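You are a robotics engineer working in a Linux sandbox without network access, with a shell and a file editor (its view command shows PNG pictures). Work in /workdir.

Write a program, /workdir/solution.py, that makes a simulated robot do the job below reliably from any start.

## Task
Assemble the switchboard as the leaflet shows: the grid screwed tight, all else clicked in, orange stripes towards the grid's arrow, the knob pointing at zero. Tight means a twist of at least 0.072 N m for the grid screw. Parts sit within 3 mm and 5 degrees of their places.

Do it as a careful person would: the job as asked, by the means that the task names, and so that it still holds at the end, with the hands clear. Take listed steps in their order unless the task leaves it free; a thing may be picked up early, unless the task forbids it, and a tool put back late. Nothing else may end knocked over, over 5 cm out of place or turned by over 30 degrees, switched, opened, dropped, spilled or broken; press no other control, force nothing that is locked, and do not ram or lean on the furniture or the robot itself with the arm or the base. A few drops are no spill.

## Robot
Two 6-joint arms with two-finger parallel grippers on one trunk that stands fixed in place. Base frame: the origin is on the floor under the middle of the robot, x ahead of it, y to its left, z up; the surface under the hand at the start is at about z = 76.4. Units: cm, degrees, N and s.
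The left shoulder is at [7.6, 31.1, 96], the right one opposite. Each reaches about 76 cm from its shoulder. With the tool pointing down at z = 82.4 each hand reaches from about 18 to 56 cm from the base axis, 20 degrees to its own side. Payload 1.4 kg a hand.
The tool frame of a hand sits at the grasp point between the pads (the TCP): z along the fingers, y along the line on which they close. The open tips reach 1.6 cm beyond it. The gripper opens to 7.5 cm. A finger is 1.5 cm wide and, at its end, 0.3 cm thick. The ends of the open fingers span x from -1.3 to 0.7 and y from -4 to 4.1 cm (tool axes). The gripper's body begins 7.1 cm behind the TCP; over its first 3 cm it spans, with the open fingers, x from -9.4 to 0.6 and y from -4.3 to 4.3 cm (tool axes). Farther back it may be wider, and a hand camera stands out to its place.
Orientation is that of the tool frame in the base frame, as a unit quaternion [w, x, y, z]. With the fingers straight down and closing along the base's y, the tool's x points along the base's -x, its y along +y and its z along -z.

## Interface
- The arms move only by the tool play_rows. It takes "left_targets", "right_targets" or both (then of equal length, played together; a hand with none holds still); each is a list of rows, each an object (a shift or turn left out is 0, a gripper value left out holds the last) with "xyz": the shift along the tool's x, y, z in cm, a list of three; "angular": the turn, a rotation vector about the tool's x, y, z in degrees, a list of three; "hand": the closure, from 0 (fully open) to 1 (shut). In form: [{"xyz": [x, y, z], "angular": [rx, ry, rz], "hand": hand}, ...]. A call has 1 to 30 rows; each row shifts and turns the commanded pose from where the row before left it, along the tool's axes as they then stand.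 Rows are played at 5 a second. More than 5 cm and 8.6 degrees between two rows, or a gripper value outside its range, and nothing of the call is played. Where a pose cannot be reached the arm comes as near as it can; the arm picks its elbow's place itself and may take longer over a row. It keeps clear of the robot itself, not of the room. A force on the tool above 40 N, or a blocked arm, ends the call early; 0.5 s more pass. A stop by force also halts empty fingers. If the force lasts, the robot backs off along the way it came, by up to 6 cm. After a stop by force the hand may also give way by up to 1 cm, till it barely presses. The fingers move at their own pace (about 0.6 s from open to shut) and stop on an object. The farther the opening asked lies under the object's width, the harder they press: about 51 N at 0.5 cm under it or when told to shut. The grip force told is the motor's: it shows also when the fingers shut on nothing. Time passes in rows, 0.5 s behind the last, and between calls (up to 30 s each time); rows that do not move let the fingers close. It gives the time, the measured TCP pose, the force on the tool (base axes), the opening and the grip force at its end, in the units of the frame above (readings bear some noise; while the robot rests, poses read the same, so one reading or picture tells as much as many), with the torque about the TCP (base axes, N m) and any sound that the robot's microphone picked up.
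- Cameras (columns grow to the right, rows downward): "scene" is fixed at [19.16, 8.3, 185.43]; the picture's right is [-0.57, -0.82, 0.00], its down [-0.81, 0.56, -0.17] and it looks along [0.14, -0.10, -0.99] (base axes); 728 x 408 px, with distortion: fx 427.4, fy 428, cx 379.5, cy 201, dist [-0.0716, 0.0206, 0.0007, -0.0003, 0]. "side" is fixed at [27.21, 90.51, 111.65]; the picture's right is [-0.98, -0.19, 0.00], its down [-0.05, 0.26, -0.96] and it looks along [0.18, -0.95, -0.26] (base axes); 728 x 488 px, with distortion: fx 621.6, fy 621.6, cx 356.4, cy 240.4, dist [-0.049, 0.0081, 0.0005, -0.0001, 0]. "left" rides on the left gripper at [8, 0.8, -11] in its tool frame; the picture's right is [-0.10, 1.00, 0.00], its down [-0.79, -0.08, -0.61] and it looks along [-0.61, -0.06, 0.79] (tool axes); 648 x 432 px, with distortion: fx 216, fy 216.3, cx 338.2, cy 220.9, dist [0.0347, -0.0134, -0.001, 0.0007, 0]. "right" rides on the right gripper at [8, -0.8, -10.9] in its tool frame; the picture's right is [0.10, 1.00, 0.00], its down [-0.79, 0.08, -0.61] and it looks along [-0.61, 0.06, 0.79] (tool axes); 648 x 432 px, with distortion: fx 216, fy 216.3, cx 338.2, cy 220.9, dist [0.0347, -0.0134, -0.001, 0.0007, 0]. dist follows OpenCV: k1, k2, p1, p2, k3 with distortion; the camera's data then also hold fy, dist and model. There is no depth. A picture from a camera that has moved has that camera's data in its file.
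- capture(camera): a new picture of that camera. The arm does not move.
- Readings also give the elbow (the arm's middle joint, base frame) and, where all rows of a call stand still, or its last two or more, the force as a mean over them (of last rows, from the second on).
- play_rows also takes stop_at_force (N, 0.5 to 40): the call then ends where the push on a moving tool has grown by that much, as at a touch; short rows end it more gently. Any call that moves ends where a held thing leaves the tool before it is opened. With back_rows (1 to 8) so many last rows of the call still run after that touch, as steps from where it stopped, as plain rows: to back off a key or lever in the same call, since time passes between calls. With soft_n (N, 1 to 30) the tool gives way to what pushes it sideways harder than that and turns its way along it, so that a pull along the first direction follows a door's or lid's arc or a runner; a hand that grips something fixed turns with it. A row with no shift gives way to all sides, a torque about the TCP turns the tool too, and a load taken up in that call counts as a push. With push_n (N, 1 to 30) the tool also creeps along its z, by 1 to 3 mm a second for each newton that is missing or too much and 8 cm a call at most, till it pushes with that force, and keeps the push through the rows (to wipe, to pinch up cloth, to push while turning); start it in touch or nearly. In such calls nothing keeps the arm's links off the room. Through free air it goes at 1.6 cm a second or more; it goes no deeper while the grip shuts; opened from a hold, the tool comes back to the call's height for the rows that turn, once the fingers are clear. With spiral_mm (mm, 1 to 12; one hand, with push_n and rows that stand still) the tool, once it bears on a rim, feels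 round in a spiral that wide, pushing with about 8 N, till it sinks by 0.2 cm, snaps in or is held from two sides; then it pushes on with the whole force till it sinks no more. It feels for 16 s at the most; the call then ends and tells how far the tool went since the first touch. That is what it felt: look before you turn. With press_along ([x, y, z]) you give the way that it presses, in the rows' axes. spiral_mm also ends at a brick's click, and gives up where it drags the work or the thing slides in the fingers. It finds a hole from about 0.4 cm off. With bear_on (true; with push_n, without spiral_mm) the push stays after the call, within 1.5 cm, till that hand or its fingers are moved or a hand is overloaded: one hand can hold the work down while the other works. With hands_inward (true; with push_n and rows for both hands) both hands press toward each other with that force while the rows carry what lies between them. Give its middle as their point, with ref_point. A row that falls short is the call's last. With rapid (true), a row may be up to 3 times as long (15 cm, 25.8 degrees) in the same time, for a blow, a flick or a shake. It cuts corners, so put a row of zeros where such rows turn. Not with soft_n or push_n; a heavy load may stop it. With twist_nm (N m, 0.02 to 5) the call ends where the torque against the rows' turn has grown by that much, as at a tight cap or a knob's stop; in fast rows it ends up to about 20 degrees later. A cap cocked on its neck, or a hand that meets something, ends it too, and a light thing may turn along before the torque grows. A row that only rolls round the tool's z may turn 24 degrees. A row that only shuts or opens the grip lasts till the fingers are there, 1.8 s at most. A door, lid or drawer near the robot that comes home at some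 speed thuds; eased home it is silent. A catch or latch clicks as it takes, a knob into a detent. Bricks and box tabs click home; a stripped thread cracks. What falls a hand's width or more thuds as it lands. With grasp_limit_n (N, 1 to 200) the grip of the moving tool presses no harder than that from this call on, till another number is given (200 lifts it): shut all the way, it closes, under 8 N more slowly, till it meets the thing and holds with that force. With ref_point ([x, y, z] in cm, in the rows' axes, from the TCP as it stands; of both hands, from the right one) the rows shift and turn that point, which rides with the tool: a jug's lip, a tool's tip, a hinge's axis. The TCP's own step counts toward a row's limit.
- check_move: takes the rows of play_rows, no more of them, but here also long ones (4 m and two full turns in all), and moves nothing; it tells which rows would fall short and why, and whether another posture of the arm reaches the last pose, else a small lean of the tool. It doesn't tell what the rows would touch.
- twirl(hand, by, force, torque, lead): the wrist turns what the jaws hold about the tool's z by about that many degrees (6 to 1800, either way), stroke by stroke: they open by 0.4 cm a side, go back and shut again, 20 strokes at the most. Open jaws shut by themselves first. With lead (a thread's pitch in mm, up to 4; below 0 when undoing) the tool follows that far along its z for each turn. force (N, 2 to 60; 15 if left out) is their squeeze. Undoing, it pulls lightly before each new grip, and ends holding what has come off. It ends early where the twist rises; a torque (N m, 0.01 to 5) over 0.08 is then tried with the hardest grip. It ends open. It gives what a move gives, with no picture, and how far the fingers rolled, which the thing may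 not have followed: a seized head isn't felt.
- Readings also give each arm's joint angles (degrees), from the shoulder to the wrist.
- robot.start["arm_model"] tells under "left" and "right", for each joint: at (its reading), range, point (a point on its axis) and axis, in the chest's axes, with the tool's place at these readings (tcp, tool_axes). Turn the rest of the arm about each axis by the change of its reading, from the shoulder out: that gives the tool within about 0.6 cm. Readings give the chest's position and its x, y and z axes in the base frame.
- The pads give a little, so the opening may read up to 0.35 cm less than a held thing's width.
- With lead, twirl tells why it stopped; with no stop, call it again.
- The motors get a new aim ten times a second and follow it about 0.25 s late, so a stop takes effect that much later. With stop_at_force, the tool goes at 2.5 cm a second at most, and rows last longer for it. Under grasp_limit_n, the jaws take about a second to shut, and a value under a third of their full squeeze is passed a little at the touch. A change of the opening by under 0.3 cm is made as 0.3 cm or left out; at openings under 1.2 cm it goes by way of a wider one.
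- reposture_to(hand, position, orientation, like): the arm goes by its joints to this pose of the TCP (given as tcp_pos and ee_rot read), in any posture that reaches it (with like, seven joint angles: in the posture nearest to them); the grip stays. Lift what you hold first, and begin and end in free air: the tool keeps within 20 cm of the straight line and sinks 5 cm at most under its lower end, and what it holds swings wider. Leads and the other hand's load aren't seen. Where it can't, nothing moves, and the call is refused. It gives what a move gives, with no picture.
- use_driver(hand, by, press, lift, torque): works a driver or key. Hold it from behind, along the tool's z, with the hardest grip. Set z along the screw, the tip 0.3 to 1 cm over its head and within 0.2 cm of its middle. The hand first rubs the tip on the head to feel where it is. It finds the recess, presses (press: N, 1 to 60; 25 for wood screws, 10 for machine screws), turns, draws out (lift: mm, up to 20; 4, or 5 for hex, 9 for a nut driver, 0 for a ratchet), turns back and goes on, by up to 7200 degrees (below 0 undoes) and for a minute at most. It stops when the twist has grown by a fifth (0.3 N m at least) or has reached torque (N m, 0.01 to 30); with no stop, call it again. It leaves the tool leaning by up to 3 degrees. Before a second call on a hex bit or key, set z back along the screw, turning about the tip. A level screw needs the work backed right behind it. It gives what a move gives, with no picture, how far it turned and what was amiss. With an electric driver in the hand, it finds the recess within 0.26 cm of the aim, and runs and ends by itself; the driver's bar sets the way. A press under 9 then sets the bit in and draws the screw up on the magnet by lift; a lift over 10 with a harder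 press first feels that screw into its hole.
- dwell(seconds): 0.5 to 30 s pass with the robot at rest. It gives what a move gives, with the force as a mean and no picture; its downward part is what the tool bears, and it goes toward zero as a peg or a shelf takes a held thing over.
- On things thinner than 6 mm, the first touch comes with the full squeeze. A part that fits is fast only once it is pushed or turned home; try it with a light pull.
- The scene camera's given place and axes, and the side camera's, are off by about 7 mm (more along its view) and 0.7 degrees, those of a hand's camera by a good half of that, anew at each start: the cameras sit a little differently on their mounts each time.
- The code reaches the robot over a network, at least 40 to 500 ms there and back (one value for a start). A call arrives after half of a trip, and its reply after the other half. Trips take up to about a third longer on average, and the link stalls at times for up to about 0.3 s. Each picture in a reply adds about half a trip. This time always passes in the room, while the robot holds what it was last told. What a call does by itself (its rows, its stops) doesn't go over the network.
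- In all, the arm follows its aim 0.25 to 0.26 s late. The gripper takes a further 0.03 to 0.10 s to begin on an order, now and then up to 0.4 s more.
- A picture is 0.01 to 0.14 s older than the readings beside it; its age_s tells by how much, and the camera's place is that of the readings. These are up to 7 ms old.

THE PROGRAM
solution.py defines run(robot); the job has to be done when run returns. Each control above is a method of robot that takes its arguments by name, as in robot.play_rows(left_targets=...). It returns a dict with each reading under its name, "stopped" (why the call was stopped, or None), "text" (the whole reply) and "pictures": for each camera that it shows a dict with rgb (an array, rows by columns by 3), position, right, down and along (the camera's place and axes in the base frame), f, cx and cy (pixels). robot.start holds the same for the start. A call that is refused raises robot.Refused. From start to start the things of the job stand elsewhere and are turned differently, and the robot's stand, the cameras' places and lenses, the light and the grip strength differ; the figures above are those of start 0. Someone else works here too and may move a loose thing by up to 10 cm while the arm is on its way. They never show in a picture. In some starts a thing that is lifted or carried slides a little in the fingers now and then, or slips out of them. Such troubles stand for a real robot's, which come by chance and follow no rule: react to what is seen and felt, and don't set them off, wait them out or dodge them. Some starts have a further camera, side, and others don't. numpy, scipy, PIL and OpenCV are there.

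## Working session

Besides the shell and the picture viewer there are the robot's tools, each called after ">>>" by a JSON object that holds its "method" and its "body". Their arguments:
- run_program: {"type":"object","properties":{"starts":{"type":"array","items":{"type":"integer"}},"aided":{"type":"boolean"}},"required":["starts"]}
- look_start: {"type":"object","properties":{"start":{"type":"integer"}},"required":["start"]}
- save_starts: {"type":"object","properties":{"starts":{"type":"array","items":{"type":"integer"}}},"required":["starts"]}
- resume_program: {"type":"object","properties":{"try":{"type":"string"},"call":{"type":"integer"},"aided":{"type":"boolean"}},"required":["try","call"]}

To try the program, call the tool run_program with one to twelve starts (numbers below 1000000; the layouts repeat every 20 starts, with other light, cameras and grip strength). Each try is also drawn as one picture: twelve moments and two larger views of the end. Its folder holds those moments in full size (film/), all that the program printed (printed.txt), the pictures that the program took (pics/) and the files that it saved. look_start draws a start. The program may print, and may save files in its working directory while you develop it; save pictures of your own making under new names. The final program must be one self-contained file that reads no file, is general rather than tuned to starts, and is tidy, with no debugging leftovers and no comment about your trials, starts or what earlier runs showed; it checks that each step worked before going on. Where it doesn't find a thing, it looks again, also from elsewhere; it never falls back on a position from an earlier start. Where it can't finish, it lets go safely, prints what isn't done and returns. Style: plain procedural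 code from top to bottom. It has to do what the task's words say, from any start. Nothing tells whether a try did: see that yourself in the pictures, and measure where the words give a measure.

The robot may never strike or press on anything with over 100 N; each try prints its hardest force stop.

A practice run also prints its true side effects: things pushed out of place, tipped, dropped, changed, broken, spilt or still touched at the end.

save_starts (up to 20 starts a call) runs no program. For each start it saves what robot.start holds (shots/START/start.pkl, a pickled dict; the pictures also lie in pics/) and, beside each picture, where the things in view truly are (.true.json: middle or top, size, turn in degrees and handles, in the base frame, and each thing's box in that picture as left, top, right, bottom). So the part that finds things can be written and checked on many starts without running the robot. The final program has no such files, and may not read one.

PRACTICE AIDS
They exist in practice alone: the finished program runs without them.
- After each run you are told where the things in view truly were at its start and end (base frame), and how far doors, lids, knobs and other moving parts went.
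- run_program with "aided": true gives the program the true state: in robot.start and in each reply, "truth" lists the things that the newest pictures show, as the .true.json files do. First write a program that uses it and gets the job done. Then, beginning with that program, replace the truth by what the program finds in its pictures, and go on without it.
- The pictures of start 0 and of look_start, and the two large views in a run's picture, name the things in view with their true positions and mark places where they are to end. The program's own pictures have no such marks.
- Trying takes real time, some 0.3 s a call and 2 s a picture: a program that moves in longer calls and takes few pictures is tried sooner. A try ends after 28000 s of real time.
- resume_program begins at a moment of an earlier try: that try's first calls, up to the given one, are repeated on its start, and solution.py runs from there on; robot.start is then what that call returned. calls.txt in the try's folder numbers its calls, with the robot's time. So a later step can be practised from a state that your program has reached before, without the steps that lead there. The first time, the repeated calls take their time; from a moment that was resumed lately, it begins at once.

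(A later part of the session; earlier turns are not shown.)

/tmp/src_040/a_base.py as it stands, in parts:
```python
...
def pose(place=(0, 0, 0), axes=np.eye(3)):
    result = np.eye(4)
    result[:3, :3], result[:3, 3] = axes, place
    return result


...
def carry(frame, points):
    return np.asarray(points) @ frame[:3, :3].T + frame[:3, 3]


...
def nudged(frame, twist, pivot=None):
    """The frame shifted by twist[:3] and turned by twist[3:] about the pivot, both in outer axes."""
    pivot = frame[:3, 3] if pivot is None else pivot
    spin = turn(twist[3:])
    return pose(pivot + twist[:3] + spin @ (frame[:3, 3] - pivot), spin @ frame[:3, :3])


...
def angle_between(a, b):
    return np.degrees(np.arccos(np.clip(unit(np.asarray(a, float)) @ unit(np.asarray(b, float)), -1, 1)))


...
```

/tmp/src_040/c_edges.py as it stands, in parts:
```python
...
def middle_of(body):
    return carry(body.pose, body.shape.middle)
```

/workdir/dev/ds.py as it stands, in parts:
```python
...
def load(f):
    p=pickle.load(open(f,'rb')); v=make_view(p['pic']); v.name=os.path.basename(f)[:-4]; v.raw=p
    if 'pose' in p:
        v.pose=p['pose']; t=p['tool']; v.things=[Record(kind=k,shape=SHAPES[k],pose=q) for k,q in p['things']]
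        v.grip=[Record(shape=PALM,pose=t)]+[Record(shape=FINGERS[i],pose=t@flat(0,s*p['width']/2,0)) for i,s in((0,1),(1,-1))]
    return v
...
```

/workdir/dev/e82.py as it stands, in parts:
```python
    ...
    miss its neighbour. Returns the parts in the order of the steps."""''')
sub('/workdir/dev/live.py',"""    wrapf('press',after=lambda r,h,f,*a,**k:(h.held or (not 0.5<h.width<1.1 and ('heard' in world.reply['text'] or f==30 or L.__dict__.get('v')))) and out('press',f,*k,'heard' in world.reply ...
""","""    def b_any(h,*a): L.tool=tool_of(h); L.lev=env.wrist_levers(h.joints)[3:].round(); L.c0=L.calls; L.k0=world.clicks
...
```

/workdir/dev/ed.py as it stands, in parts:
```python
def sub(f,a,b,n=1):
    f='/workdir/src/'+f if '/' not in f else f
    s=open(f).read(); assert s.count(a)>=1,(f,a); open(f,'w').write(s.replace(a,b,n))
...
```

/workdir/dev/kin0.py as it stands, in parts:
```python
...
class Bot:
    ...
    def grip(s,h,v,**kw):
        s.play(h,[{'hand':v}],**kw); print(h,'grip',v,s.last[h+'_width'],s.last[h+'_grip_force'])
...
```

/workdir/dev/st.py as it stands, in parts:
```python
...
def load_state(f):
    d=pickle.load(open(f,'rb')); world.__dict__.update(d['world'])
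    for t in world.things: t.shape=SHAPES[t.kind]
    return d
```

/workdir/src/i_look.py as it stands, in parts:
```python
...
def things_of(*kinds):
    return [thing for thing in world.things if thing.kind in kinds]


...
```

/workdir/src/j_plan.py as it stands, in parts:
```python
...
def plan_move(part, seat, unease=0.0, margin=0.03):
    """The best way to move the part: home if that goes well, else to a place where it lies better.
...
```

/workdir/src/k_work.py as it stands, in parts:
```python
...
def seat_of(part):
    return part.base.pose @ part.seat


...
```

```bash
cd /workdir; cat src/j_plan.py
```

```text
# ---------------------------------------------------------------- choosing how to take a part and where to put it

# The turns that make the fingers close along a part's x, y or z.
ALONG_X, ALONG_Y, ALONG_Z, AGAINST_Z = (0, 0, 90), (0, 0, 0), (90, 0, 0), (-90, 0, 0)

# A pinch: that turn, the point between the pads, the width there, a cost, and whether the part can go home held so.
PINCHES = dict(
    grid=[(ALONG_X, (0, y, 1.0), 1.3, abs(y) / 7, True) for y in (-3.5, 0, 3.5)]
    + [(ALONG_Y, (x, 0, 0.26), 2.8, 1.5, True) for x in (-3.7, 3.7)],
    plate=[(ALONG_X, (0, y, 2.27), 1.4, abs(y) / 7, True) for y in (-4, 0, 4)]
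    + [(ALONG_Y, (x, y, 1.4), 3.2, 2, False) for x in (-4, 4) for y in (-8.15, 8.15)],
    knob=[(ALONG_Y, (0, 0, 0.85), 2.7, 0, True)],
    screw=[(ALONG_Y, (0, 0, 1.5), 0.8, 0, True), (ALONG_Y, (0, 0, 0.45), 0.35, 1, False)],
    **{kind: [(ALONG_X, (0, 0, 2.05), 4.6, 0, True), (ALONG_Y, (0, 0, 2.05), 2 * SHAPES[kind].high[1], 0.7, False)]
       + [(way, (0, 0, 1.55), 3.1, 1.2, False) for way in (ALONG_Z, AGAINST_Z) if kind in ("fuse", "indicator")]
       for kind in sum(LOOKALIKES, ())})

# Where on the pads that point may lie (the tool's x and z), and a cost.
CONTACTS = ((0.1, 1.08, 0), (-0.3, 1.08, 0.05), (0.15, 1.35, 0.2), (0.4, 1.22, 0.15), (-0.6, 0.98, 0.15),
            (0.52, 1.42, 0.5), (-0.33, 1.4, 0.5))
ROUND, EITHER_WAY = ("screw", "knob"), ("screw", "fuse", "indicator")
STAGING_COST, BENCH = 2.5, np.array([40.0, 0.0, 0.0])


@functools.lru_cache(None)
def grips_of(kind):
    """All tool poses in a part's frame, but for turns that leave the part's shape as it is."""
    grips, body = [], Record(shape=SHAPES[kind], pose=np.eye(4))
    for way, centre, width, cost, final in PINCHES[kind]:
        pitch, contact = lattice(range(-180, 180, 4 if kind == "screw" else 6), range(len(CONTACTS))).T
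        x, z, more = np.array(CONTACTS)[contact.astype(int)].T
        tools = pose(centre, turn(way)) @ pointing((0, 0, 0), 0, pitch) @ poses(-np.c_[x, 0 * x, z], np.eye(3))
        free = clearance(world.hands[0], tools, width + 0.5, [body]) > 0.07
        grips += [Record(tool=tools[k], centre=np.array(centre, float), way=way, width=width,
                         cost=cost + more[k] if free[k] else np.inf, final=final and free[k] and abs(pitch[k]) < 55)
                  for k in range(len(tools))]
    return grips


def ease(hand, tools, floor, height_at, least_room=3):
    """A cost for each tool pose; it is infinite where the arm cannot get there or the hand plainly meets something."""
    points, berth = hand_points(hand, 1.5)
    outer, bulk = ConvexHull(points).vertices, np.vstack([PALM_POINTS[::3], carry(hand.mount, CAMERA_POINTS)])
    cost, some = np.full(tools.shape[:-2], np.inf), tools[..., 2, 2] < -0.5
    lowest = (tools[some][:, 2] @ np.c_[points[outer], np.ones(len(outer))].T - berth[outer]).min(1)
    some[some] = lowest > np.broadcast_to(floor, cost.shape)[some]
    tools = tools[some]
    room, tilt = joint_room(joints_for(hand, tools)), np.degrees(np.arccos(np.clip(-tools[:, 2, 2], -1, 1)))
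    placed = bulk @ np.swapaxes(tools[:, :3, :3], 1, 2) + tools[:, None, :3, 3]
    fits = (room > least_room) & (placed[..., 2] > height_at(placed) + 0.6).all(1)
    cost[some] = np.where(fits, 6 / (np.abs(room) + 3) + 0.35 * (tilt / 45) ** 2, np.inf)
    return cost


def seat_costs(hand, part, tools, grips, height_at):
    """For each turn of the part and each grip: the cost of putting it home. A steep tool and camera are best,
    and for pressing a wrist that stands over the part."""
    cost = ease(hand, tools, BOARD_Z + 2, height_at, 4) + [0 if grip.final else np.inf for grip in grips]
    sight = -tools[..., 2, :3] @ unit((0, 0, 1.2) - hand.mount[:3, 3])
    tilt, slant = (np.degrees(np.arccos(np.clip(cosine, -1, 1))) for cosine in (-tools[..., 2, 2], sight))
    cost += (np.maximum(tilt - 20, 0) / 16) ** 2 + 0.6 * (slant / 45) ** 2
    levers = wrist_levers(joints_for(hand, tools[np.isfinite(cost)])) * (0, 0, 0, 1, 1.3, 1) * (part.kind != "screw")
    cost[np.isfinite(cost)] += np.clip((norm(levers, axis=1) - 3.5) / 2.5, 0, 2.2) ** 2
    widths = np.broadcast_to([grip.width for grip in grips], cost.shape)
    for width in np.unique(widths[np.isfinite(cost)]):
        for opening in (width - 0.2, loose_opening(width)):
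            some = np.isfinite(cost) & (widths == width)
            if some.any():
                cost[some] += np.where(clearance(hand, tools[some], opening, obstacles(part)) > 0.03, 0, np.inf)
    return cost


def loose_opening(width):
    return max(width + 0.55, 2.2)


def free_places(part, seat, height_at):
    """A few level places with room round them, handy for both arms, where the part can be set down: x, y, z, cost."""
    half, ways = part.shape.high[:2], circle(0, 0, 1, 32)
    extent = 1 / np.abs(ways @ seat[:2, :2] / half).max(1) if part.shape.radius > 6 else np.full(32, norm(half))
    places = lattice(np.arange(20 + extent[0], 58, 1.5), np.arange(-42, 43, 1.5))
    level, margins = height_at(places), np.arange(-extent.max(), 12, 0.7)
    rings = np.maximum(extent + margins[:, None], 0)[..., None] * ways
    rises = height_at(places[:, None, None] + rings) - level[:, None, None]
    uneven, crowded = (np.abs(rises) > 0.1).mean(2), (rises > 1.2).mean(2)
    cost = (6 * uneven[:, margins < 3.5].mean(1) + 4 * crowded.mean(1) + 0.8 * (level < BOARD_Z - 0.1)
            + norm(places - seat[:2, 3], axis=1) / 40 + (np.maximum(norm(places - (6, 0), axis=1) - 30, 0) / 25) ** 2
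            + (places[:, 1] / 35) ** 2 + np.maximum(28 - places[:, 0], 0) / 4)
    cost[uneven[:, margins < 1.3].any(1) | (level > BOARD_Z + 0.1)] = np.inf
    chosen = []
    while len(chosen) < 8 and np.isfinite(cost.min()):
        chosen.append(np.r_[places[cost.argmin()], level[cost.argmin()], cost.min()])
        cost[norm(places - chosen[-1][:2], axis=1) < 8] = np.inf
    return np.reshape(chosen, (-1, 4))


def stages_of(part, seat, places, way):
    """Ways to set the part down when it is pinched this way: the poses in which it is let go, slightly tipped
    perhaps, and those in which it comes to rest. A large part stays square to its seat."""
    shape = part.shape
    rests = (78, -78) if part.kind == "screw" else (0,) if shape.radius > 6 else (0, 90, -90, 180)
    tips = (0, 20, -20, 42, -42) if part.kind == "screw" else (0,) if shape.radius > 6 else (0, 8, -8, 16, -16)
    headings = yaw_of(seat) + way[2] + np.arange(0, 360, 180 if shape.radius > 6 else 24)
    place, heading, rest = lattice(range(len(places)), headings, rests).T
    place = places[place.astype(int)]

    def frames(angles):
        axes = turns(2, heading) @ turns(1, angles) @ turn(way).T
        lowest = (axes[:, 2] @ (shape.corners - shape.middle).T).min(1)
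        return poses(place[:, :3] - np.outer(lowest, UP) - axes @ shape.middle, axes)

    return Record(rest=frames(rest), release=np.array([frames(rest + tip * np.sign(rest + 0.1)) for tip in tips]),
                  floor=place[:, 2], cost=0.4 * place[:, 3] + np.abs(tips)[:, None] / max(max(tips), 1))


def onward_costs(stages, grips, seats, seat, height_at):
    """For each turn of the part: what it would cost to get it home from each stage, or a guess where it can't be."""
    useful = np.flatnonzero(np.isfinite(seats).any((0, 1)))
    tilt = np.degrees(np.arccos(np.clip(stages.rest[:, 2, 2], -1, 1)))
    best = np.tile(9 + tilt / 22 + norm(stages.rest[:, :2, 3] - seat[:2, 3], axis=1) / 12, (seats.shape[1], 1))
    for (index, hand), half in itertools.product(enumerate(world.hands), (0, 1)) if len(useful) else ():
        tools = stages.rest[:, None] @ (flat(0, 0, 0, 180 * half) @ np.array([grips[g].tool for g in useful]))
        picks = ease(hand, tools, stages.floor[:, None] + 0.03, height_at, 6) + [grips[g].cost for g in useful]
        turned = np.roll(seats[index], half * seats.shape[1] // 2, axis=0)[:, useful]
        best = np.minimum(best, (picks + turned[:, None]).min(2))
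    return best


def way_out(hand, tool, opening, bodies, ways, margin=0.03):
    """The first of the shifts by which the open hand can come to the tool pose and leave it."""
    for way in ways:
        tools = poses(tool[:3, 3] + np.vstack([np.outer((0, 0.15, 0.4, 0.7, 1), way), way + UP]), tool[:3, :3])
        if (joint_room(joints_for(hand, tools[:-1])) > 1).all() and (clearance(hand, tools, opening, bodies) > margin).all():
            return way
    return None


def approach_of(hand, part, tool, width, margin):
    """The opening with which to come to the part, and the shift that leads away from it; None if there is no room."""
    others, back = obstacles(part), -tool[:3, 2]
    sideways, corners = unit(np.cross(tool[:3, 1], UP)), carry(part.pose, part.shape.corners)
    sideways *= np.sign(sideways[0])
    ways = [3.5 * UP, 3.5 * back, 2 * UP + 2 * unit(back * (1, 1, 0)), 4 * sideways + 1.5 * UP, 5.5 * sideways + 0.1 * UP]
    least = min(0.9, gaps(corners, [SHELF]).min() - 0.12)
    ways = [way for way in ways if min(gaps(corners + shift, [SHELF]).min() for shift in (way / 3, way, way + 3 * UP)) > least]
    if clearance(hand, tool[None], width, others)[0] > margin:
        for opening in np.minimum(width + np.array([1.6, 0.9, 2.6]), FULL_OPENING):
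            way = way_out(hand, tool, opening, others + [part], ways, margin)
            if way is not None:
                return opening, way
    return None


def best_stage(plan, part, stages, spin, turned, height_at):
    """Adds to the plan where to set the part down, should it not go home at once; returns the cost from there on."""
    plan.release = None
    if stages is not None:
        tools = stages.release @ inv(plan.hold @ turned)
        costs = STAGING_COST + stages.cost + stages.onward[spin] + ease(plan.hand, tools, stages.floor + 0.03, height_at)
        for at in zip(*np.unravel_index(np.argsort(costs, axis=None)[:6], costs.shape)):
            if costs[at] < np.inf and way_out(plan.hand, tools[at], plan.width + 1.2, obstacles(part), [3.5 * UP]) is not None:
                plan.release, plan.rest = tools[at], stages.rest[at[1]] @ inv(turned)
                plan.floor = stages.floor[at[1]]
                return costs[at]
    return np.inf


def plan_move(part, seat, unease=0.0, margin=0.03):
    """The best way to move the part: home if that goes well, else to a place where it lies better.

    Unease adds chance to the costs, so that what has failed is not simply done again. The margin that the hand
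    keeps from other things shrinks where there is no other way."""
    grips, spins = grips_of(part.kind), np.arange(0, 360, 15 if part.kind in ROUND else 180)
    turned = poses(np.zeros(3), turns(2, spins))
    held = np.array([grip.tool for grip in grips])
    heights, wide_heights = relief(obstacles(part), BENCH, 60, 0.6), relief(obstacles(part), BENCH, 60, 1.0, 5)
    seats = np.array([seat_costs(hand, part, (seat @ turned)[:, None] @ held, grips, heights) for hand in world.hands])
    seat_spin = np.indices(seats.shape)[1]
    if part.kind in EITHER_WAY:
        seat_spin[:], seats[:] = seats.argmin(1)[:, None], seats.min(1)[:, None]
    places = free_places(part, seat, heights)
    stages = {way: stages_of(part, seat, places, way) for way in {grip.way for grip in grips} if len(places)}
    for each in stages.values():
        each.onward = onward_costs(each, grips, seats, seat, wide_heights)
    least = STAGING_COST + min((each.onward.min() + each.cost.min() for each in stages.values()), default=np.inf)

    # A lying screw that is out of reach for a square pinch is fetched askew; the fingers turn it as they close.
    askew = range(-110, 115, 5) if part.kind == "screw" and abs(part.pose[2, 2]) < 0.96 else (0,)
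    random, offers = np.random.default_rng(int(100 * unease)), []
    floor = min(carry(part.pose, part.shape.corners)[:, 2].min(), BOARD_Z) - 0.9 * (part.kind != "screw")
    for (index, hand), skew in itertools.product(enumerate(world.hands), askew):
        pivot = carry(part.pose, grips[0].centre)
        frames = nudged(part.pose, np.r_[0, 0, 0, 0, 0, skew], pivot) @ turned
        level = np.argsort(np.abs(frames[:, 2, 1]))[:2 if skew else None]
        tools = frames[level, None] @ held
        picks = (ease(hand, tools, floor, heights, 1.5) + [grip.cost for grip in grips] + np.sqrt(abs(skew)) / 2 + 0.2 * hand.parked
                 + 4 * np.abs(tools[..., 2, 1]) + unease * random.random((len(level), len(grips) // len(CONTACTS))).repeat(len(CONTACTS), 1))
        direct = seats[index, level] + (np.inf if skew else 0)
        offers += [(picks[s, g] + min(direct[s, g], least), picks[s, g], direct[s, g], index, level[s], g, tools[s, g])
                   for s, g in np.argwhere(np.isfinite(picks))]
    best = Record(cost=np.inf)
    for bound, pick, direct, index, s, g, tool in sorted(offers, key=lambda offer: offer[0])[:4000]:
        if bound > best.cost - 0.1:
            break
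        hand, grip = world.hands[index], grips[g]
        plan = Record(hand=hand, grip=inv(part.pose) @ tool, hold=inv(turned[s] @ grip.tool), width=grip.width,
                      centre=carry(turned[s], grip.centre), spin=flat(0, 0, 0, spins[seat_spin[index, s, g]] - spins[s]))
        staged = best_stage(plan, part, stages.get(grip.way), s, turned[s], wide_heights)
        plan.cost, plan.home = pick + min(direct, staged), direct <= staged
        approach = approach_of(hand, part, tool, grip.width, margin) if plan.cost < best.cost else None
        if approach is not None:
            best, (plan.opening, plan.away) = plan, approach
    if np.isfinite(best.cost):
        return best
    return plan_move(part, seat, unease, margin - 0.1) if margin > -0.15 else None
```

```bash
cd /workdir; cat dev/t92.py | head -30; python3 dev/t92.py 044 2>&1 | cut -c1-260
```

```text
import glob,re,sys
for d in sorted(glob.glob(f'/workdir/runs/{sys.argv[1]}_start*')):
    L=open(d+'/log.txt').read().split('\n'); ins=False; ev=[]; r=[]
    for l in L:
        if l.endswith('FIT screw'): ins=True
        if 'FIT screw ->' in l: ins=False
        if not ins: continue
        if ' plan ' in l: ev=[]; plan=re.sub(r'.*plan (.)\w+ (.)\w+ cost \S+ tilt (\d+) hold (\d+) (w\S+).*pad \[ *(\S+).*',r'\2 t\3 h\4 \5 x\6',l)
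        m=re.search(r'refit (\S+) cov (\d+)',l)
        if m: ev.append(m[1]+'/'+m[2])
        if 'FAILED' in l: ev.append(l.split()[2]+'F')
        m=re.search(r'take (\w+) w (\S+) g (\S+) .*?(TRUE d(.*) yaw \S+ tilt (\d+))?$',l)
        if m and (m[1]=='False' or len(sys.argv)>2): print(d[-2:],l.split()[1],plan,'|',*ev,'|',m[1],m[2],re.sub(' +',' ',m[5] or ''),m[6])
21 c173 H t41 h36 w0.8 x0.52 | 0.04/95 sightF | False 2.39 [ 0.62 -7.38 0.07] 78
26 c105 s t38 h40 w0.8 x0.4 | 0.82/105 0.71/68 | False 1.7 [-0.65 -0.29 -0.07] 78
26 c143 s t44 h136 w0.3 x-0.3 | 0.44/148 0.46/149 | False 0.0 [-1.43 -1.75 -0.61] 78
31 c130 s t30 h108 w0.8 x0.4 | 0.68/143 0.61/113 | False 2.41 [-0. -1.72 -0.1 ] 78
32 c98 s t33 h112 w0.8 x0.52 | 0.58/55 0.62/49 | False 2.4 [-0.7 -0.14 -0.06] 78
35 c130 s t44 h120 w0.8 x0.52 | 0.76/175 0.79/130 | False 2.4 [-2.24 -0.36 0.02] 78
35 c214 s t50 h128 w0.3 x0.52 | 0.64/17 0.00/0 | False 0.0 [ 1.11 2.28 -1.56] 78
36 c203 H t47 h32 w0.8 x0.52 | 0.00/0 0.00/0 | False 2.39 [-0.8 -8.48 0.12] 78
```

```bash
cd /workdir; W=220 ./sec 044 35 screw 2 | head -60; sed -n 200,289p src/i_look.py
```

```text
c201 FIT screw
c203 afresh box [-0.05 -0.23 -0.01 -0.01 0.01 0.07] 61/0.50
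c203 . p60 r box:53/0.4 
c205 inspect True screw[72.2, -16.5, 77.6] yaw -62 tilt 78 TRUE d[-0.33 -0.11 -0.01] yaw 146 tilt 78
c205 plan right stage cost 12.6 tilt 50 hold 128 w0.3 open 2.0 pad [0.52 1.42] away [0. 0. 3.5] rest [42.21 1.05 77.44] 78
c207 refit 0.64 cov 17 [-0.02 -0. -0.03 -0.13 -0.06 0.9]
c209 . p63 r boa:138/0.0 MISSED board 
c209 refit 0.00 cov 0 [0. 0. 0. 0. 0. 0.]
c214 take False w 0.0 g 42.7 moved [-0.7 -1.43 0.65 -0.15 0.06 85.18] TRUE d[1.11 2.28 -1.56] yaw -34 tilt 78
c214 seek screw
c216 . p64 r soc:37/0.3 MISSED socket 
c218 . p65 r soc:68/0.0 MISSED socket 
c218 seek -> True
c218 screw[72.9, -15.2, 76.7] yaw -68 tilt 79 TRUE d[-0.2 -0.08 0.04] yaw -34 tilt 78
c222 inspect True screw[73.4, -15.1, 76.6] yaw -75 tilt 76 TRUE d[-0.72 -0.18 0.14] yaw -34 tilt 78
c222 plan NONE
c222 plan NONE
c222 plan NONE
c226 inspect True screw[73.6, -15.4, 77.2] yaw 25 tilt 137 TRUE d[-0.83 0.2 -0.49] yaw -34 tilt 78
c226 plan NONE
c226 plan NONE
c226 plan NONE
c230 inspect True screw[73.6, -14.9, 76.5] yaw -64 tilt 80 TRUE d[-0.92 -0.28 0.26] yaw -34 tilt 78
c230 plan NONE
c230 plan NONE
c230 plan NONE
c234 inspect True screw[73.6, -15.3, 77.2] yaw -161 tilt 177 TRUE d[-0.83 0.09 -0.51] yaw -34 tilt 78
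c234 plan NONE
c234 plan NONE
c234 plan NONE


def inspect(thing):
    """Look at a loose thing closely from two sides and settle how it lies. Tells whether it is there."""
    views, middle, body = [], middle_of(thing), whole(thing)
    for _ in range(2):
        views.append(look_at(middle, 14 + body.shape.radius, views, ignore=family(thing)))
    others, stride = scenery(family(thing)), 1 + (body.shape.radius > 6)
    evidences = [evidence(view, others, window_round(view, middle, body.shape.radius + 2.5), stride) for view in views]
    rivals = [Record(kind=kind, shape=SHAPES[kind]) for kinds in LOOKALIKES if thing.kind in kinds for kind in kinds]
    seeds = [seed for seed in seeds_of([body], evidences, 3 * (thing.kind == "screw")) if norm((seed - middle)[:2]) < 2.8]
    seed = min(seeds, key=lambda seed: norm(seed - middle), default=middle)
    offers = offers_at(seed, rivals or [body], evidences, others, [thing])
    best = max((offer for offer in offers if offer.kind == thing.kind), key=worth, default=None)
    rival = max(offers, key=lambda offer: offer.total * (1 if offer.kind == thing.kind else 0.93), default=None)
    if rival is not None and rival.kind != thing.kind:
        # Two modules have been taken for each other.
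        loose = [other for other in things_of(rival.kind) if other.host is None]
        if len(loose) == 1 and rival.share > 0.6:
            take_find(loose[0], rival)
        return False
    if best is None or best.share < 0.45 and best.total < 1.5 * best.covered:
        return False
    take_find(thing, best)
    return True


def sight(hand, part):
    """Look from where the hand is and refine the poses; tells whether the part shows about where it was thought."""
    world.view = view = look(hand)
    if part.kind != "screw":
        return part in view.seen
    balance(view)
    found = refit_screw(part, view)
    hidden, held = found.covered < 30, part.holder is not None
    if found.share > (0.65 if held else 0.5) and not hidden:
        part.pose, part.grip = found.pose, inv(tool_of(hand)) @ found.pose
    return found.share > 0.25 or hidden or held


def faces_right(part, view):
    """Whether the picture shows the part's markings where they are thought to be, rather than on another side."""
    balance(view)
    evidences = [evidence(view, scenery([part]), window_round(view, middle_of(part), part.shape.radius + 1))]
    totals = [exact_support(Record(shape=part.shape, pose=part.pose @ flat(0, 0, 0, yaw)), evidences)[0]
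              for yaw in (0, *(range(20, 341, 20) if part.kind == "knob" else [180]))]
    return part.kind not in VARIANTS or totals[0] > max(totals[1:]) - 10


def learn_arm(hand, point):
    """Learn how a hand's camera sits, and from pictures of the box near the point how its arm is off."""
    board, box = world.things[:2]
    views = []
    for distance in (25, 22, 24, 20, 26, 23):
        _, tool = viewpoint(hand, point, distance, [unit(point - view.pose[:3, 3]) for view in views])
        if tool is None or not travel(hand, tool, FULL_OPENING):
            continue
        hand.calibrated = hand.calibrated or calibrate_camera(hand)
        if box.lost:
            view = take_view(hand)
            balance(view)
            if find_in([view], [box]):
                put(box, flat(*box.pose[:2, 3], BOARD_Z, yaw_of(box.pose)), (2.5, 2.5, 0.02, 0.05, 0.05, 4))
                fit_things(view, [box])
        views.append(look(hand, [board]))
        if sum(box in view.seen for view in views) >= 3 and hand.calibrated:
            return True
    return False


def get_ready():
    """Find the board and the box, and get to know both arms. Tells whether that has worked."""
    for hand in world.hands:
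        park(hand)
    frame = find_board([make_view(world.robot.capture(camera="scene")["pictures"]["scene"])])
    for hand in world.hands:
        if frame is None:
            travel(hand, pointing((42, 0.3 * hand.shoulder[1, 3], 112), 0, -15), FULL_OPENING)
            frame = find_board([take_view(hand)])
    if frame is None:
        return False
    board, point = add_thing("board", frame, np.zeros(6)), carry(frame, (-5, 0, 0))
    for kind in ("box", "grid", "plate", "driver", "knob", "screw", "screw") + 3 * ("rocker",) + sum(LOOKALIKES, ()):
        add_thing(kind, frame, np.zeros(6)).lost = True
    for hand in sorted(world.hands, key=lambda hand: norm(hand.shoulder[:3, 3] - point)):
        if not learn_arm(hand, point) and not (find_box() and learn_arm(hand, middle_of(world.things[1]))):
            return False
    frame = find_board([look_at(carry(frame, (0, y, 0)), 29, ignore=[board]) for y in (-27, 0, 27)])
    put(board, board.pose if frame is None else frame, (0.6, 0.6, 0.01, 0.03, 0.03, 0.6))
    return True
```

```bash
cd /workdir; cat dev/pk.py | head -40; S=2 C=2 python3 dev/pk.py 044 35 60 61 62 63
```

```text
# pk.py RUN START n n n  : tile logged looks with overlays (env S scale, C columns, CROP x0,y0,x1,y1, RAW=1)
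from env import *
d=glob.glob(f'/workdir/runs/{sys.argv[1]}*start{sys.argv[2]}')[0]; ims=[]; s=float(os.environ.get('S',1))
for n in sys.argv[3:]:
    v=load_pk(f'{d}/p{int(n):03d}.pk'); hb=[Record(shape=PALM,pose=v.d["tool"])]+[Record(shape=f,pose=v.d['tool']@flat(0,sd*v.d['width']/2,0)) for f,sd in zip(FINGERS,(1,-1))]
    im=draw(v,[] if os.environ.get('RAW') else v.bodies,hb,s) if not os.environ.get('RAW') else cv2.resize((255*(np.clip(v.rgb[...,::-1],0,255)/255)**.75).astype('u1'),None,fx=s,fy=s,interpolation=cv2.INTER_CUBIC)
    if os.environ.get('CROP'): a,b,c,e=(int(int(x)*s) for x in os.environ['CROP'].split(',')); im=im[b:e,a:c]
    ims.append(label(im,n))
tile(ims,int(os.environ.get('C',2)))
```

View /workdir/v/t.png

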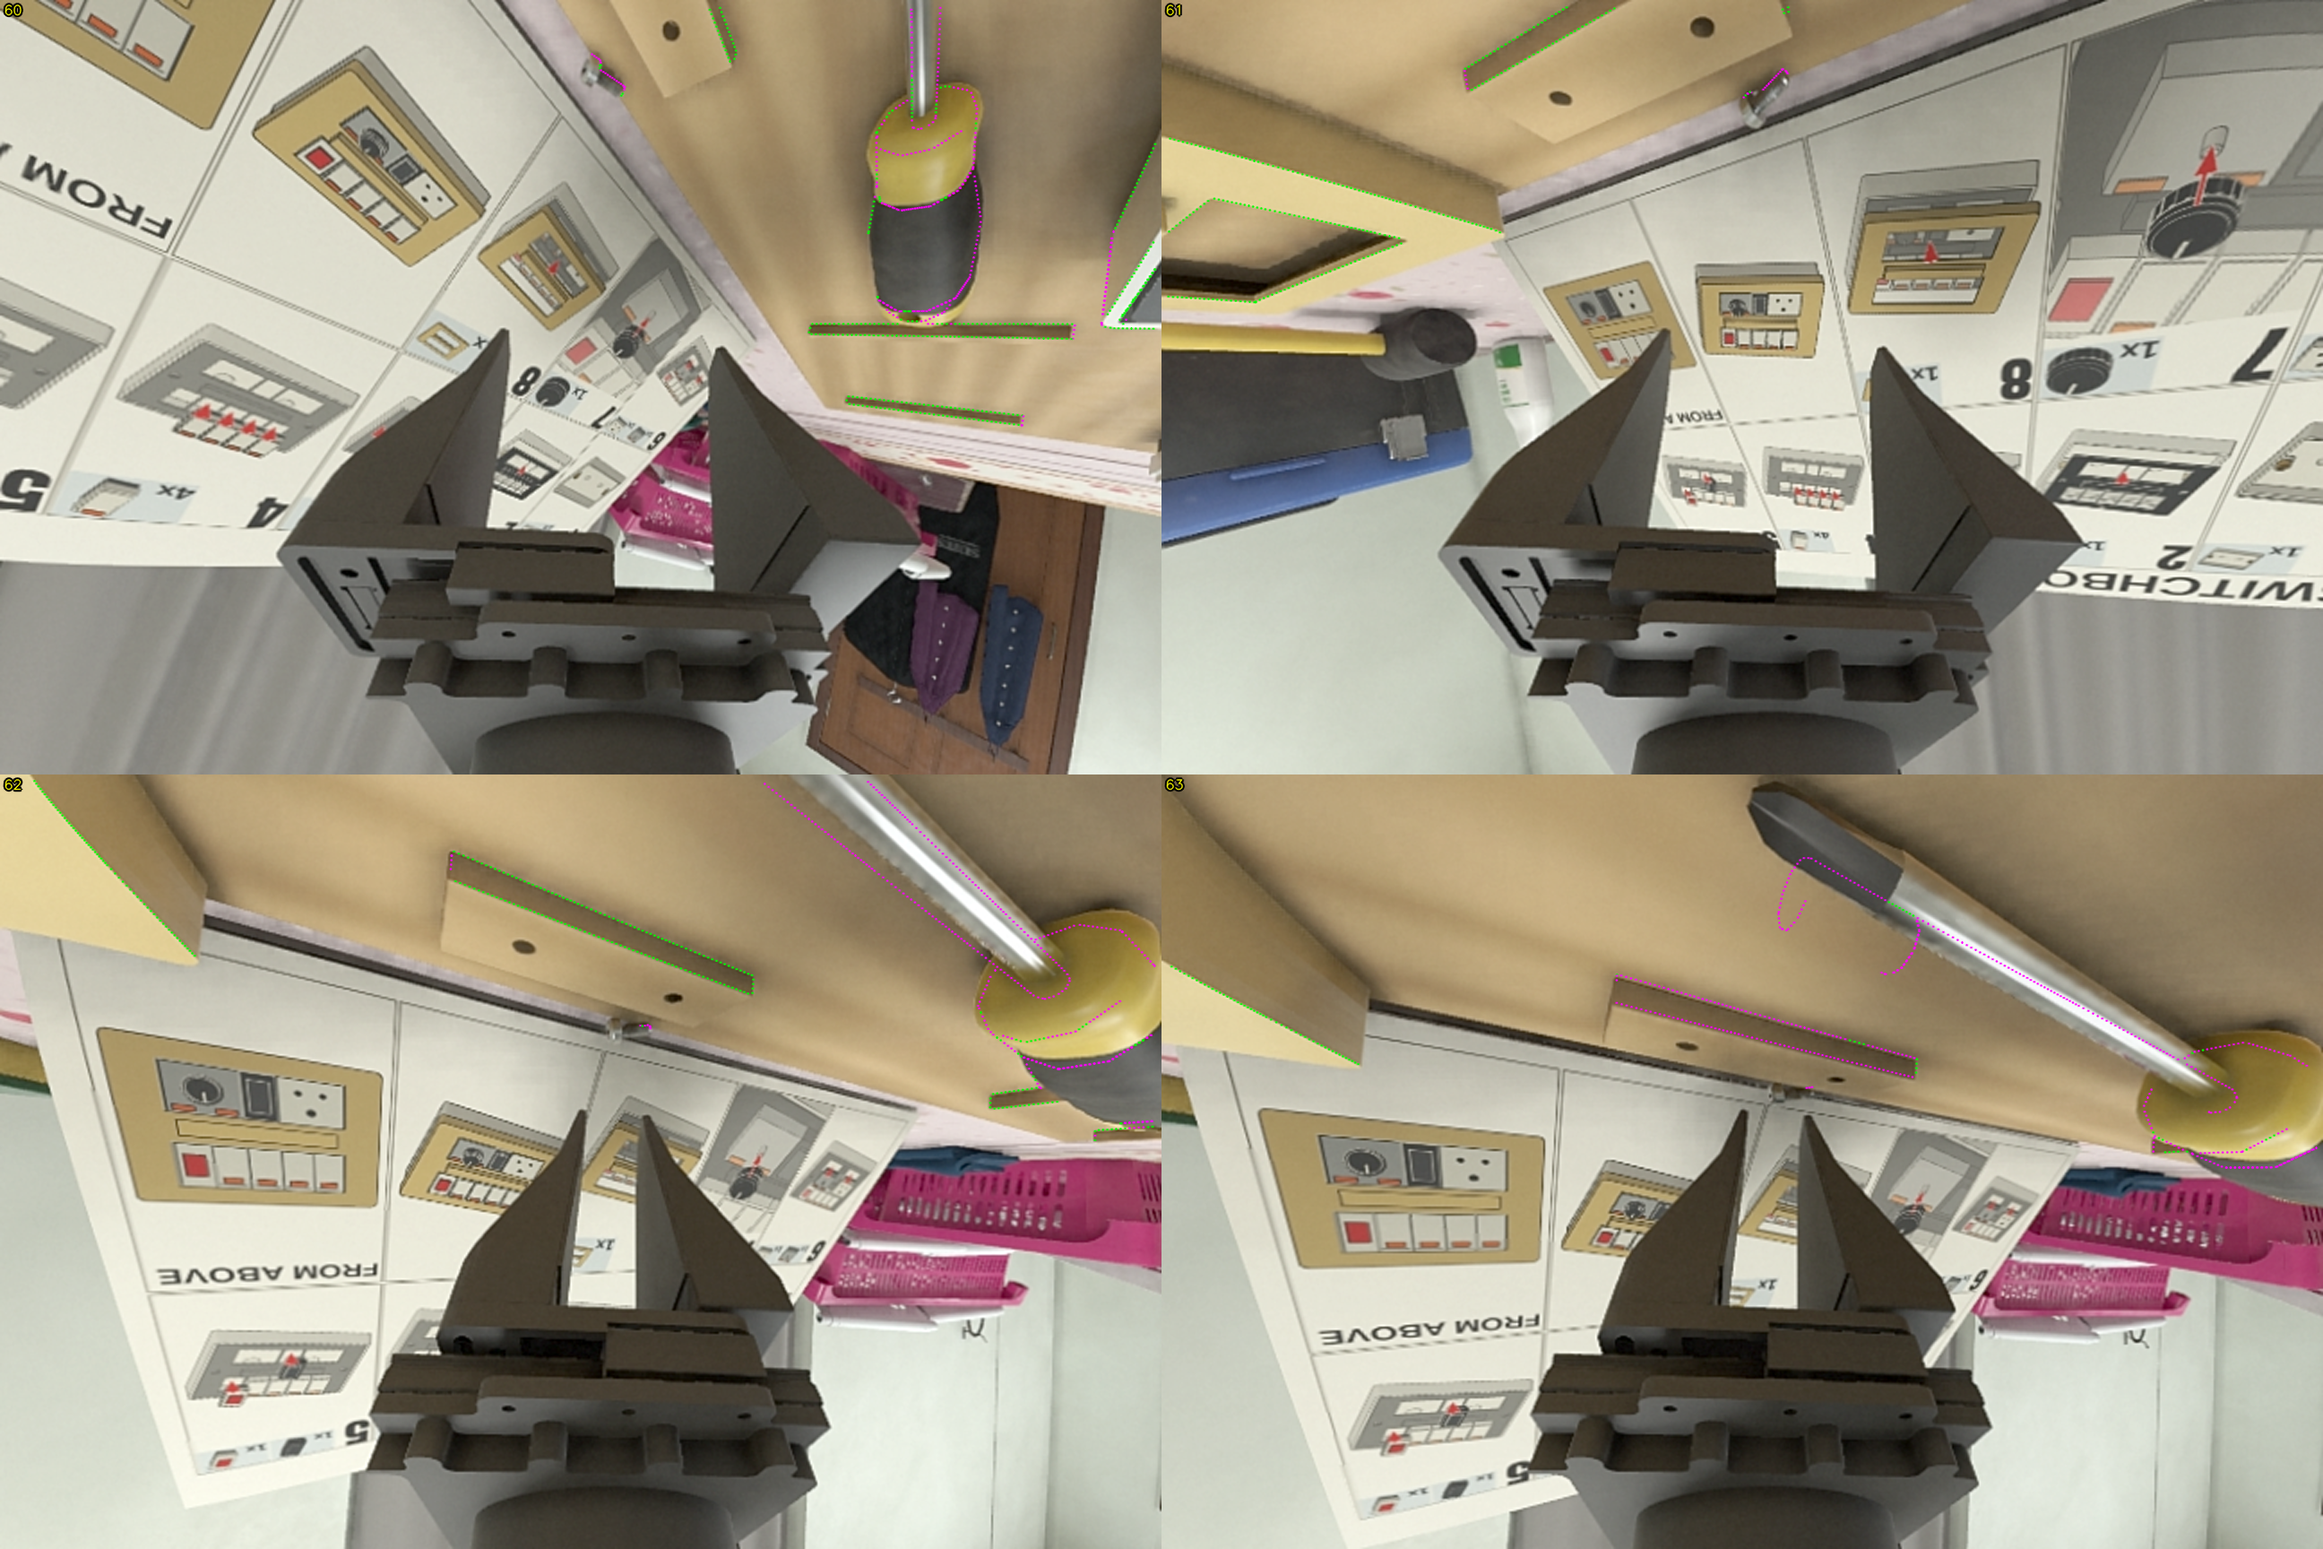

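```bash
cd /workdir; ./scr 043 35; ./scr 036 15; cat dev/st.py; cat dev/t64.py | head -30; ls runs/044_start35/*.state; ./fn joint_room wrist_levers pointing
```

```text
== 35: Ps-t51-h128-0.4 Ps-t6-h84-0.15 takeX Ps-t6-h84-0.15 PH-t50-h28-0.52 LUF PH-t49-h32-0.52 LUF PH-t45-h36-0.52 LUF PH-t49-h32-0.52 LUF =>False | Ps-t41-h120-0.52 PH-t51-h28-0.52 LUF PH-t48-h32-0.52 LUF PH-t48-h32-0.52 LUT LUF PH-t51-h28-0.52 LUT LUF PH-t48-h32-0.52 LUF =>False | 
== 15: Ps-t48-h112-0.52 Ps-t5-h84-0.15 PH-t48-h28-0.52 p0.80 LUT p0.24 =>True | Ps-t41-h120-0.52 PH-t50-h28-0.52 p0.62 LUT p0.39 =>True | TITrue TITrue 
from env import *
import env
np.set_printoptions(suppress=True,linewidth=200,precision=2)
env.Thing.__module__='env'
def load_state(f):
    d=pickle.load(open(f,'rb')); world.__dict__.update(d['world'])
    for t in world.things: t.shape=SHAPES[t.kind]
    return d
# screw planner check; upright screws are also tried as lying on the board
from t23 import *
import multiprocessing as mp
def job(n):
    true_world(n); box,grid=the('box')[0],the('grid')[0]; G=box.pose@flat(0,0,3.1); grid.pose=G; out=[]
    for part,y in zip(the('screw'),(7.8,-7.8)):
        seat=G@flat(0,y,-.2); o=''
        if part.pose[2,2]>.99 and y<0:
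            R=turn((0,0,37*n))@turn((0,78,0)); part.pose=pose(np.r_[box.pose[:2,3]+(9.5,-11),77.6]-R@part.shape.middle,R); o='*'
        for k in range(4):
            p=plan_move(part,seat)
            if p is None: o+=' !!NONE'; break
            tl=angle_between((part.pose@p.grip)[:3,2],-UP)
            if p.home: o+=f" {p.hand.name[0]}{tl:.0f}>H{angle_between((seat@p.spin@p.grip)[:3,2],-UP):.0f}@{carry(p.hold,p.centre)[0]:.1f}"; break
            o+=f" {p.hand.name[0]}{tl:.0f}>"; part.pose=p.rest
        else: o+=' !!LOOP'
        part.pose=seat; out.append(o)
    return f'{n}'+'|'.join(out)
if __name__=='__main__': print(*mp.Pool(2).map(job,range(20)),sep=' ; ')
runs/044_start35/114screw.state
runs/044_start35/201screw.state
runs/044_start35/58grid.state
runs/044_start35/ready.state
def joint_room(joints):
    """Degrees left to the nearest joint limit, or to the stretched elbow."""
    room = np.minimum(joints - JOINT_LIMITS[0], JOINT_LIMITS[1] - joints).min(-1)
    return np.minimum(room, (joints[..., 2] - ELBOW_KINK - 14) / 2)

def wrist_levers(joints):
    """For each joint of the wrist: the lever (cm) by which a push from below on the fingertips turns it."""
    steps = 0.01 * np.diag((0, 0, 0, 1, 1, 1))
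    heights = [arm_pose(joints[..., None, :] + sign * steps)[..., 2, :] @ (0, 0, 1.3, 1) for sign in (1, -1)]
    return np.degrees(heights[0] - heights[1]) / 0.02

def pointing(place, yaw=0.0, pitch=0.0, lean=0.0):
    """A tool pose with the fingers down, its camera behind them as seen along yaw, tipped forward by pitch."""
    return poses(place, turns(2, yaw) @ turns(1, -np.asarray(pitch)) @ turns(0, lean) @ DOWN)
```

```bash
cd /workdir; cat dev/ed.py; cat > dev/t95.py <<'E'
from st import *
import pickle
load_state('/workdir/runs/044_start35/201screw.state')
p=pickle.load(open('/workdir/runs/044_start35/p062.pk','rb'))
B=pickle.loads(p['before'])
for t,d in zip(world.things,B['things']): t.pose=d['pose']; t.lost=d['lost']
s=[t for t in things_of('screw') if t.host is None][0]; print(s.pose.round(2),middle_of(s), world.things[0].pose[:3,3])
P0=s.pose.copy()
for dx in (0,-.3,.3,.6):
  for yaw in (0,30,-30,90,-90,180):
    s.pose=nudged(P0,np.r_[dx,0,0,0,0,yaw],carry(P0,(0,0,1.2)))
    q=plan_move(s,seat_of(s))
    if q is None: print(dx,yaw,'NONE'); continue
    T=s.pose@q.grip
    print(dx,yaw,q.hand.name,'cost %.1f tilt %.0f w%.1f open %.1f'%(q.cost,angle_between(T[:3,2],-UP),q.width,q.opening),'pad',carry(q.hold,q.centre)[[0,2]],'skew %.0f'%(90-angle_between(T[:3,1],s.pose[:3,2])),'cam z %.1f'%(T@q.hand.mount)[2,3])
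E
python3 - <<'E'
import sys; sys.path.insert(0,'/workdir/dev')
from ed import *
sub('j_plan.py',"""                 + 4 * np.abs(tools[..., 2, 1]) + unease""","""                 + [np.inf if skew and grip.width < 0.5 else 0 for grip in grips]
                 + 4 * np.abs(tools[..., 2, 1]) + unease""")
E
cd dev; time python3 t95.py
```

```text
def sub(f,a,b,n=1):
    f='/workdir/src/'+f if '/' not in f else f
    s=open(f).read(); assert s.count(a)>=1,(f,a); open(f,'w').write(s.replace(a,b,n))
def func(f,name,new):
    import re
    f='/workdir/src/'+f; s=open(f).read(); m=re.search(r'^def %s\(.*?(?=^\n\n|\Z)'%name,s,re.S|re.M); assert m,name
    open(f,'w').write(s[:m.start()]+new.strip('\n')+'\n'+s[m.end():])
[[  0.1    0.88   0.46  71.82]
 [ -0.18   0.47  -0.86 -15.86]
 [ -0.98   0.     0.21  77.48]
 [  0.     0.     0.     1.  ]] [ 72.19 -16.55  77.65] [ 55.08 -12.39  77.27]
0 0 right cost 10.8 tilt 50 w0.8 open 3.4 pad [0.4  1.22] skew -77 cam z 80.1
0 30 right cost 10.9 tilt 50 w0.8 open 2.4 pad [0.52 1.42] skew -53 cam z 80.3
0 -30 right cost 9.9 tilt 50 w0.8 open 2.4 pad [0.4  1.22] skew -62 cam z 80.1
0 90 right cost 8.3 tilt 50 w0.8 open 2.4 pad [0.52 1.42] skew 5 cam z 80.3
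0 -90 right cost 3.4 tilt 47 w0.8 open 1.7 pad [0.52 1.42] skew 0 cam z 81.5
0 180 right cost 10.7 tilt 50 w0.8 open 2.4 pad [0.4  1.22] skew 78 cam z 80.1
-0.3 0 right cost 10.7 tilt 50 w0.8 open 3.4 pad [0.4  1.22] skew -77 cam z 80.1
-0.3 30 right cost 10.8 tilt 50 w0.8 open 2.4 pad [0.52 1.42] skew -53 cam z 80.3
-0.3 -30 right cost 9.9 tilt 50 w0.8 open 2.4 pad [0.4  1.22] skew -62 cam z 80.1
-0.3 90 right cost 8.3 tilt 50 w0.8 open 2.4 pad [0.52 1.42] skew 5 cam z 80.3
-0.3 -90 right cost 3.4 tilt 47 w0.8 open 1.7 pad [0.52 1.42] skew 0 cam z 81.5
-0.3 180 right cost 10.6 tilt 50 w0.8 open 2.4 pad [0.4  1.22] skew 78 cam z 80.1
0.3 0 right cost 10.9 tilt 50 w0.8 open 3.4 pad [0.4  1.22] skew -77 cam z 80.1
0.3 30 right cost 11.0 tilt 50 w0.8 open 2.4 pad [0.52 1.42] skew -53 cam z 80.3
0.3 -30 right cost 10.0 tilt 50 w0.8 open 2.4 pad [0.4  1.22] skew -62 cam z 80.1
0.3 90 right cost 8.4 tilt 50 w0.8 open 2.4 pad [0.52 1.42] skew 5 cam z 80.3
0.3 -90 right cost 3.5 tilt 47 w0.8 open 1.7 pad [0.52 1.42] skew 0 cam z 81.5
0.3 180 right cost 10.8 tilt 50 w0.8 open 2.4 pad [0.4  1.22] skew 78 cam z 80.1
0.6 0 right cost 11.1 tilt 50 w0.8 open 3.4 pad [0.4  1.22] skew -77 cam z 80.1
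0.6 30 right cost 11.2 tilt 50 w0.8 open 2.4 pad [0.52 1.42] skew -53 cam z 80.3
0.6 -30 right cost 10.1 tilt 50 w0.8 open 2.4 pad [0.4  1.22] skew -62 cam z 80.1
0.6 90 right cost 8.6 tilt 50 w0.8 open 2.4 pad [0.52 1.42] skew 5 cam z 80.3
0.6 -90 right cost 3.6 tilt 47 w0.8 open 1.7 pad [0.52 1.42] skew 0 cam z 81.5
0.6 180 right cost 11.0 tilt 50 w0.8 open 3.4 pad [0.52 1.42] skew 77 cam z 80.4
real	0m46.553s
user	0m44.857s
sys	0m1.105s
```

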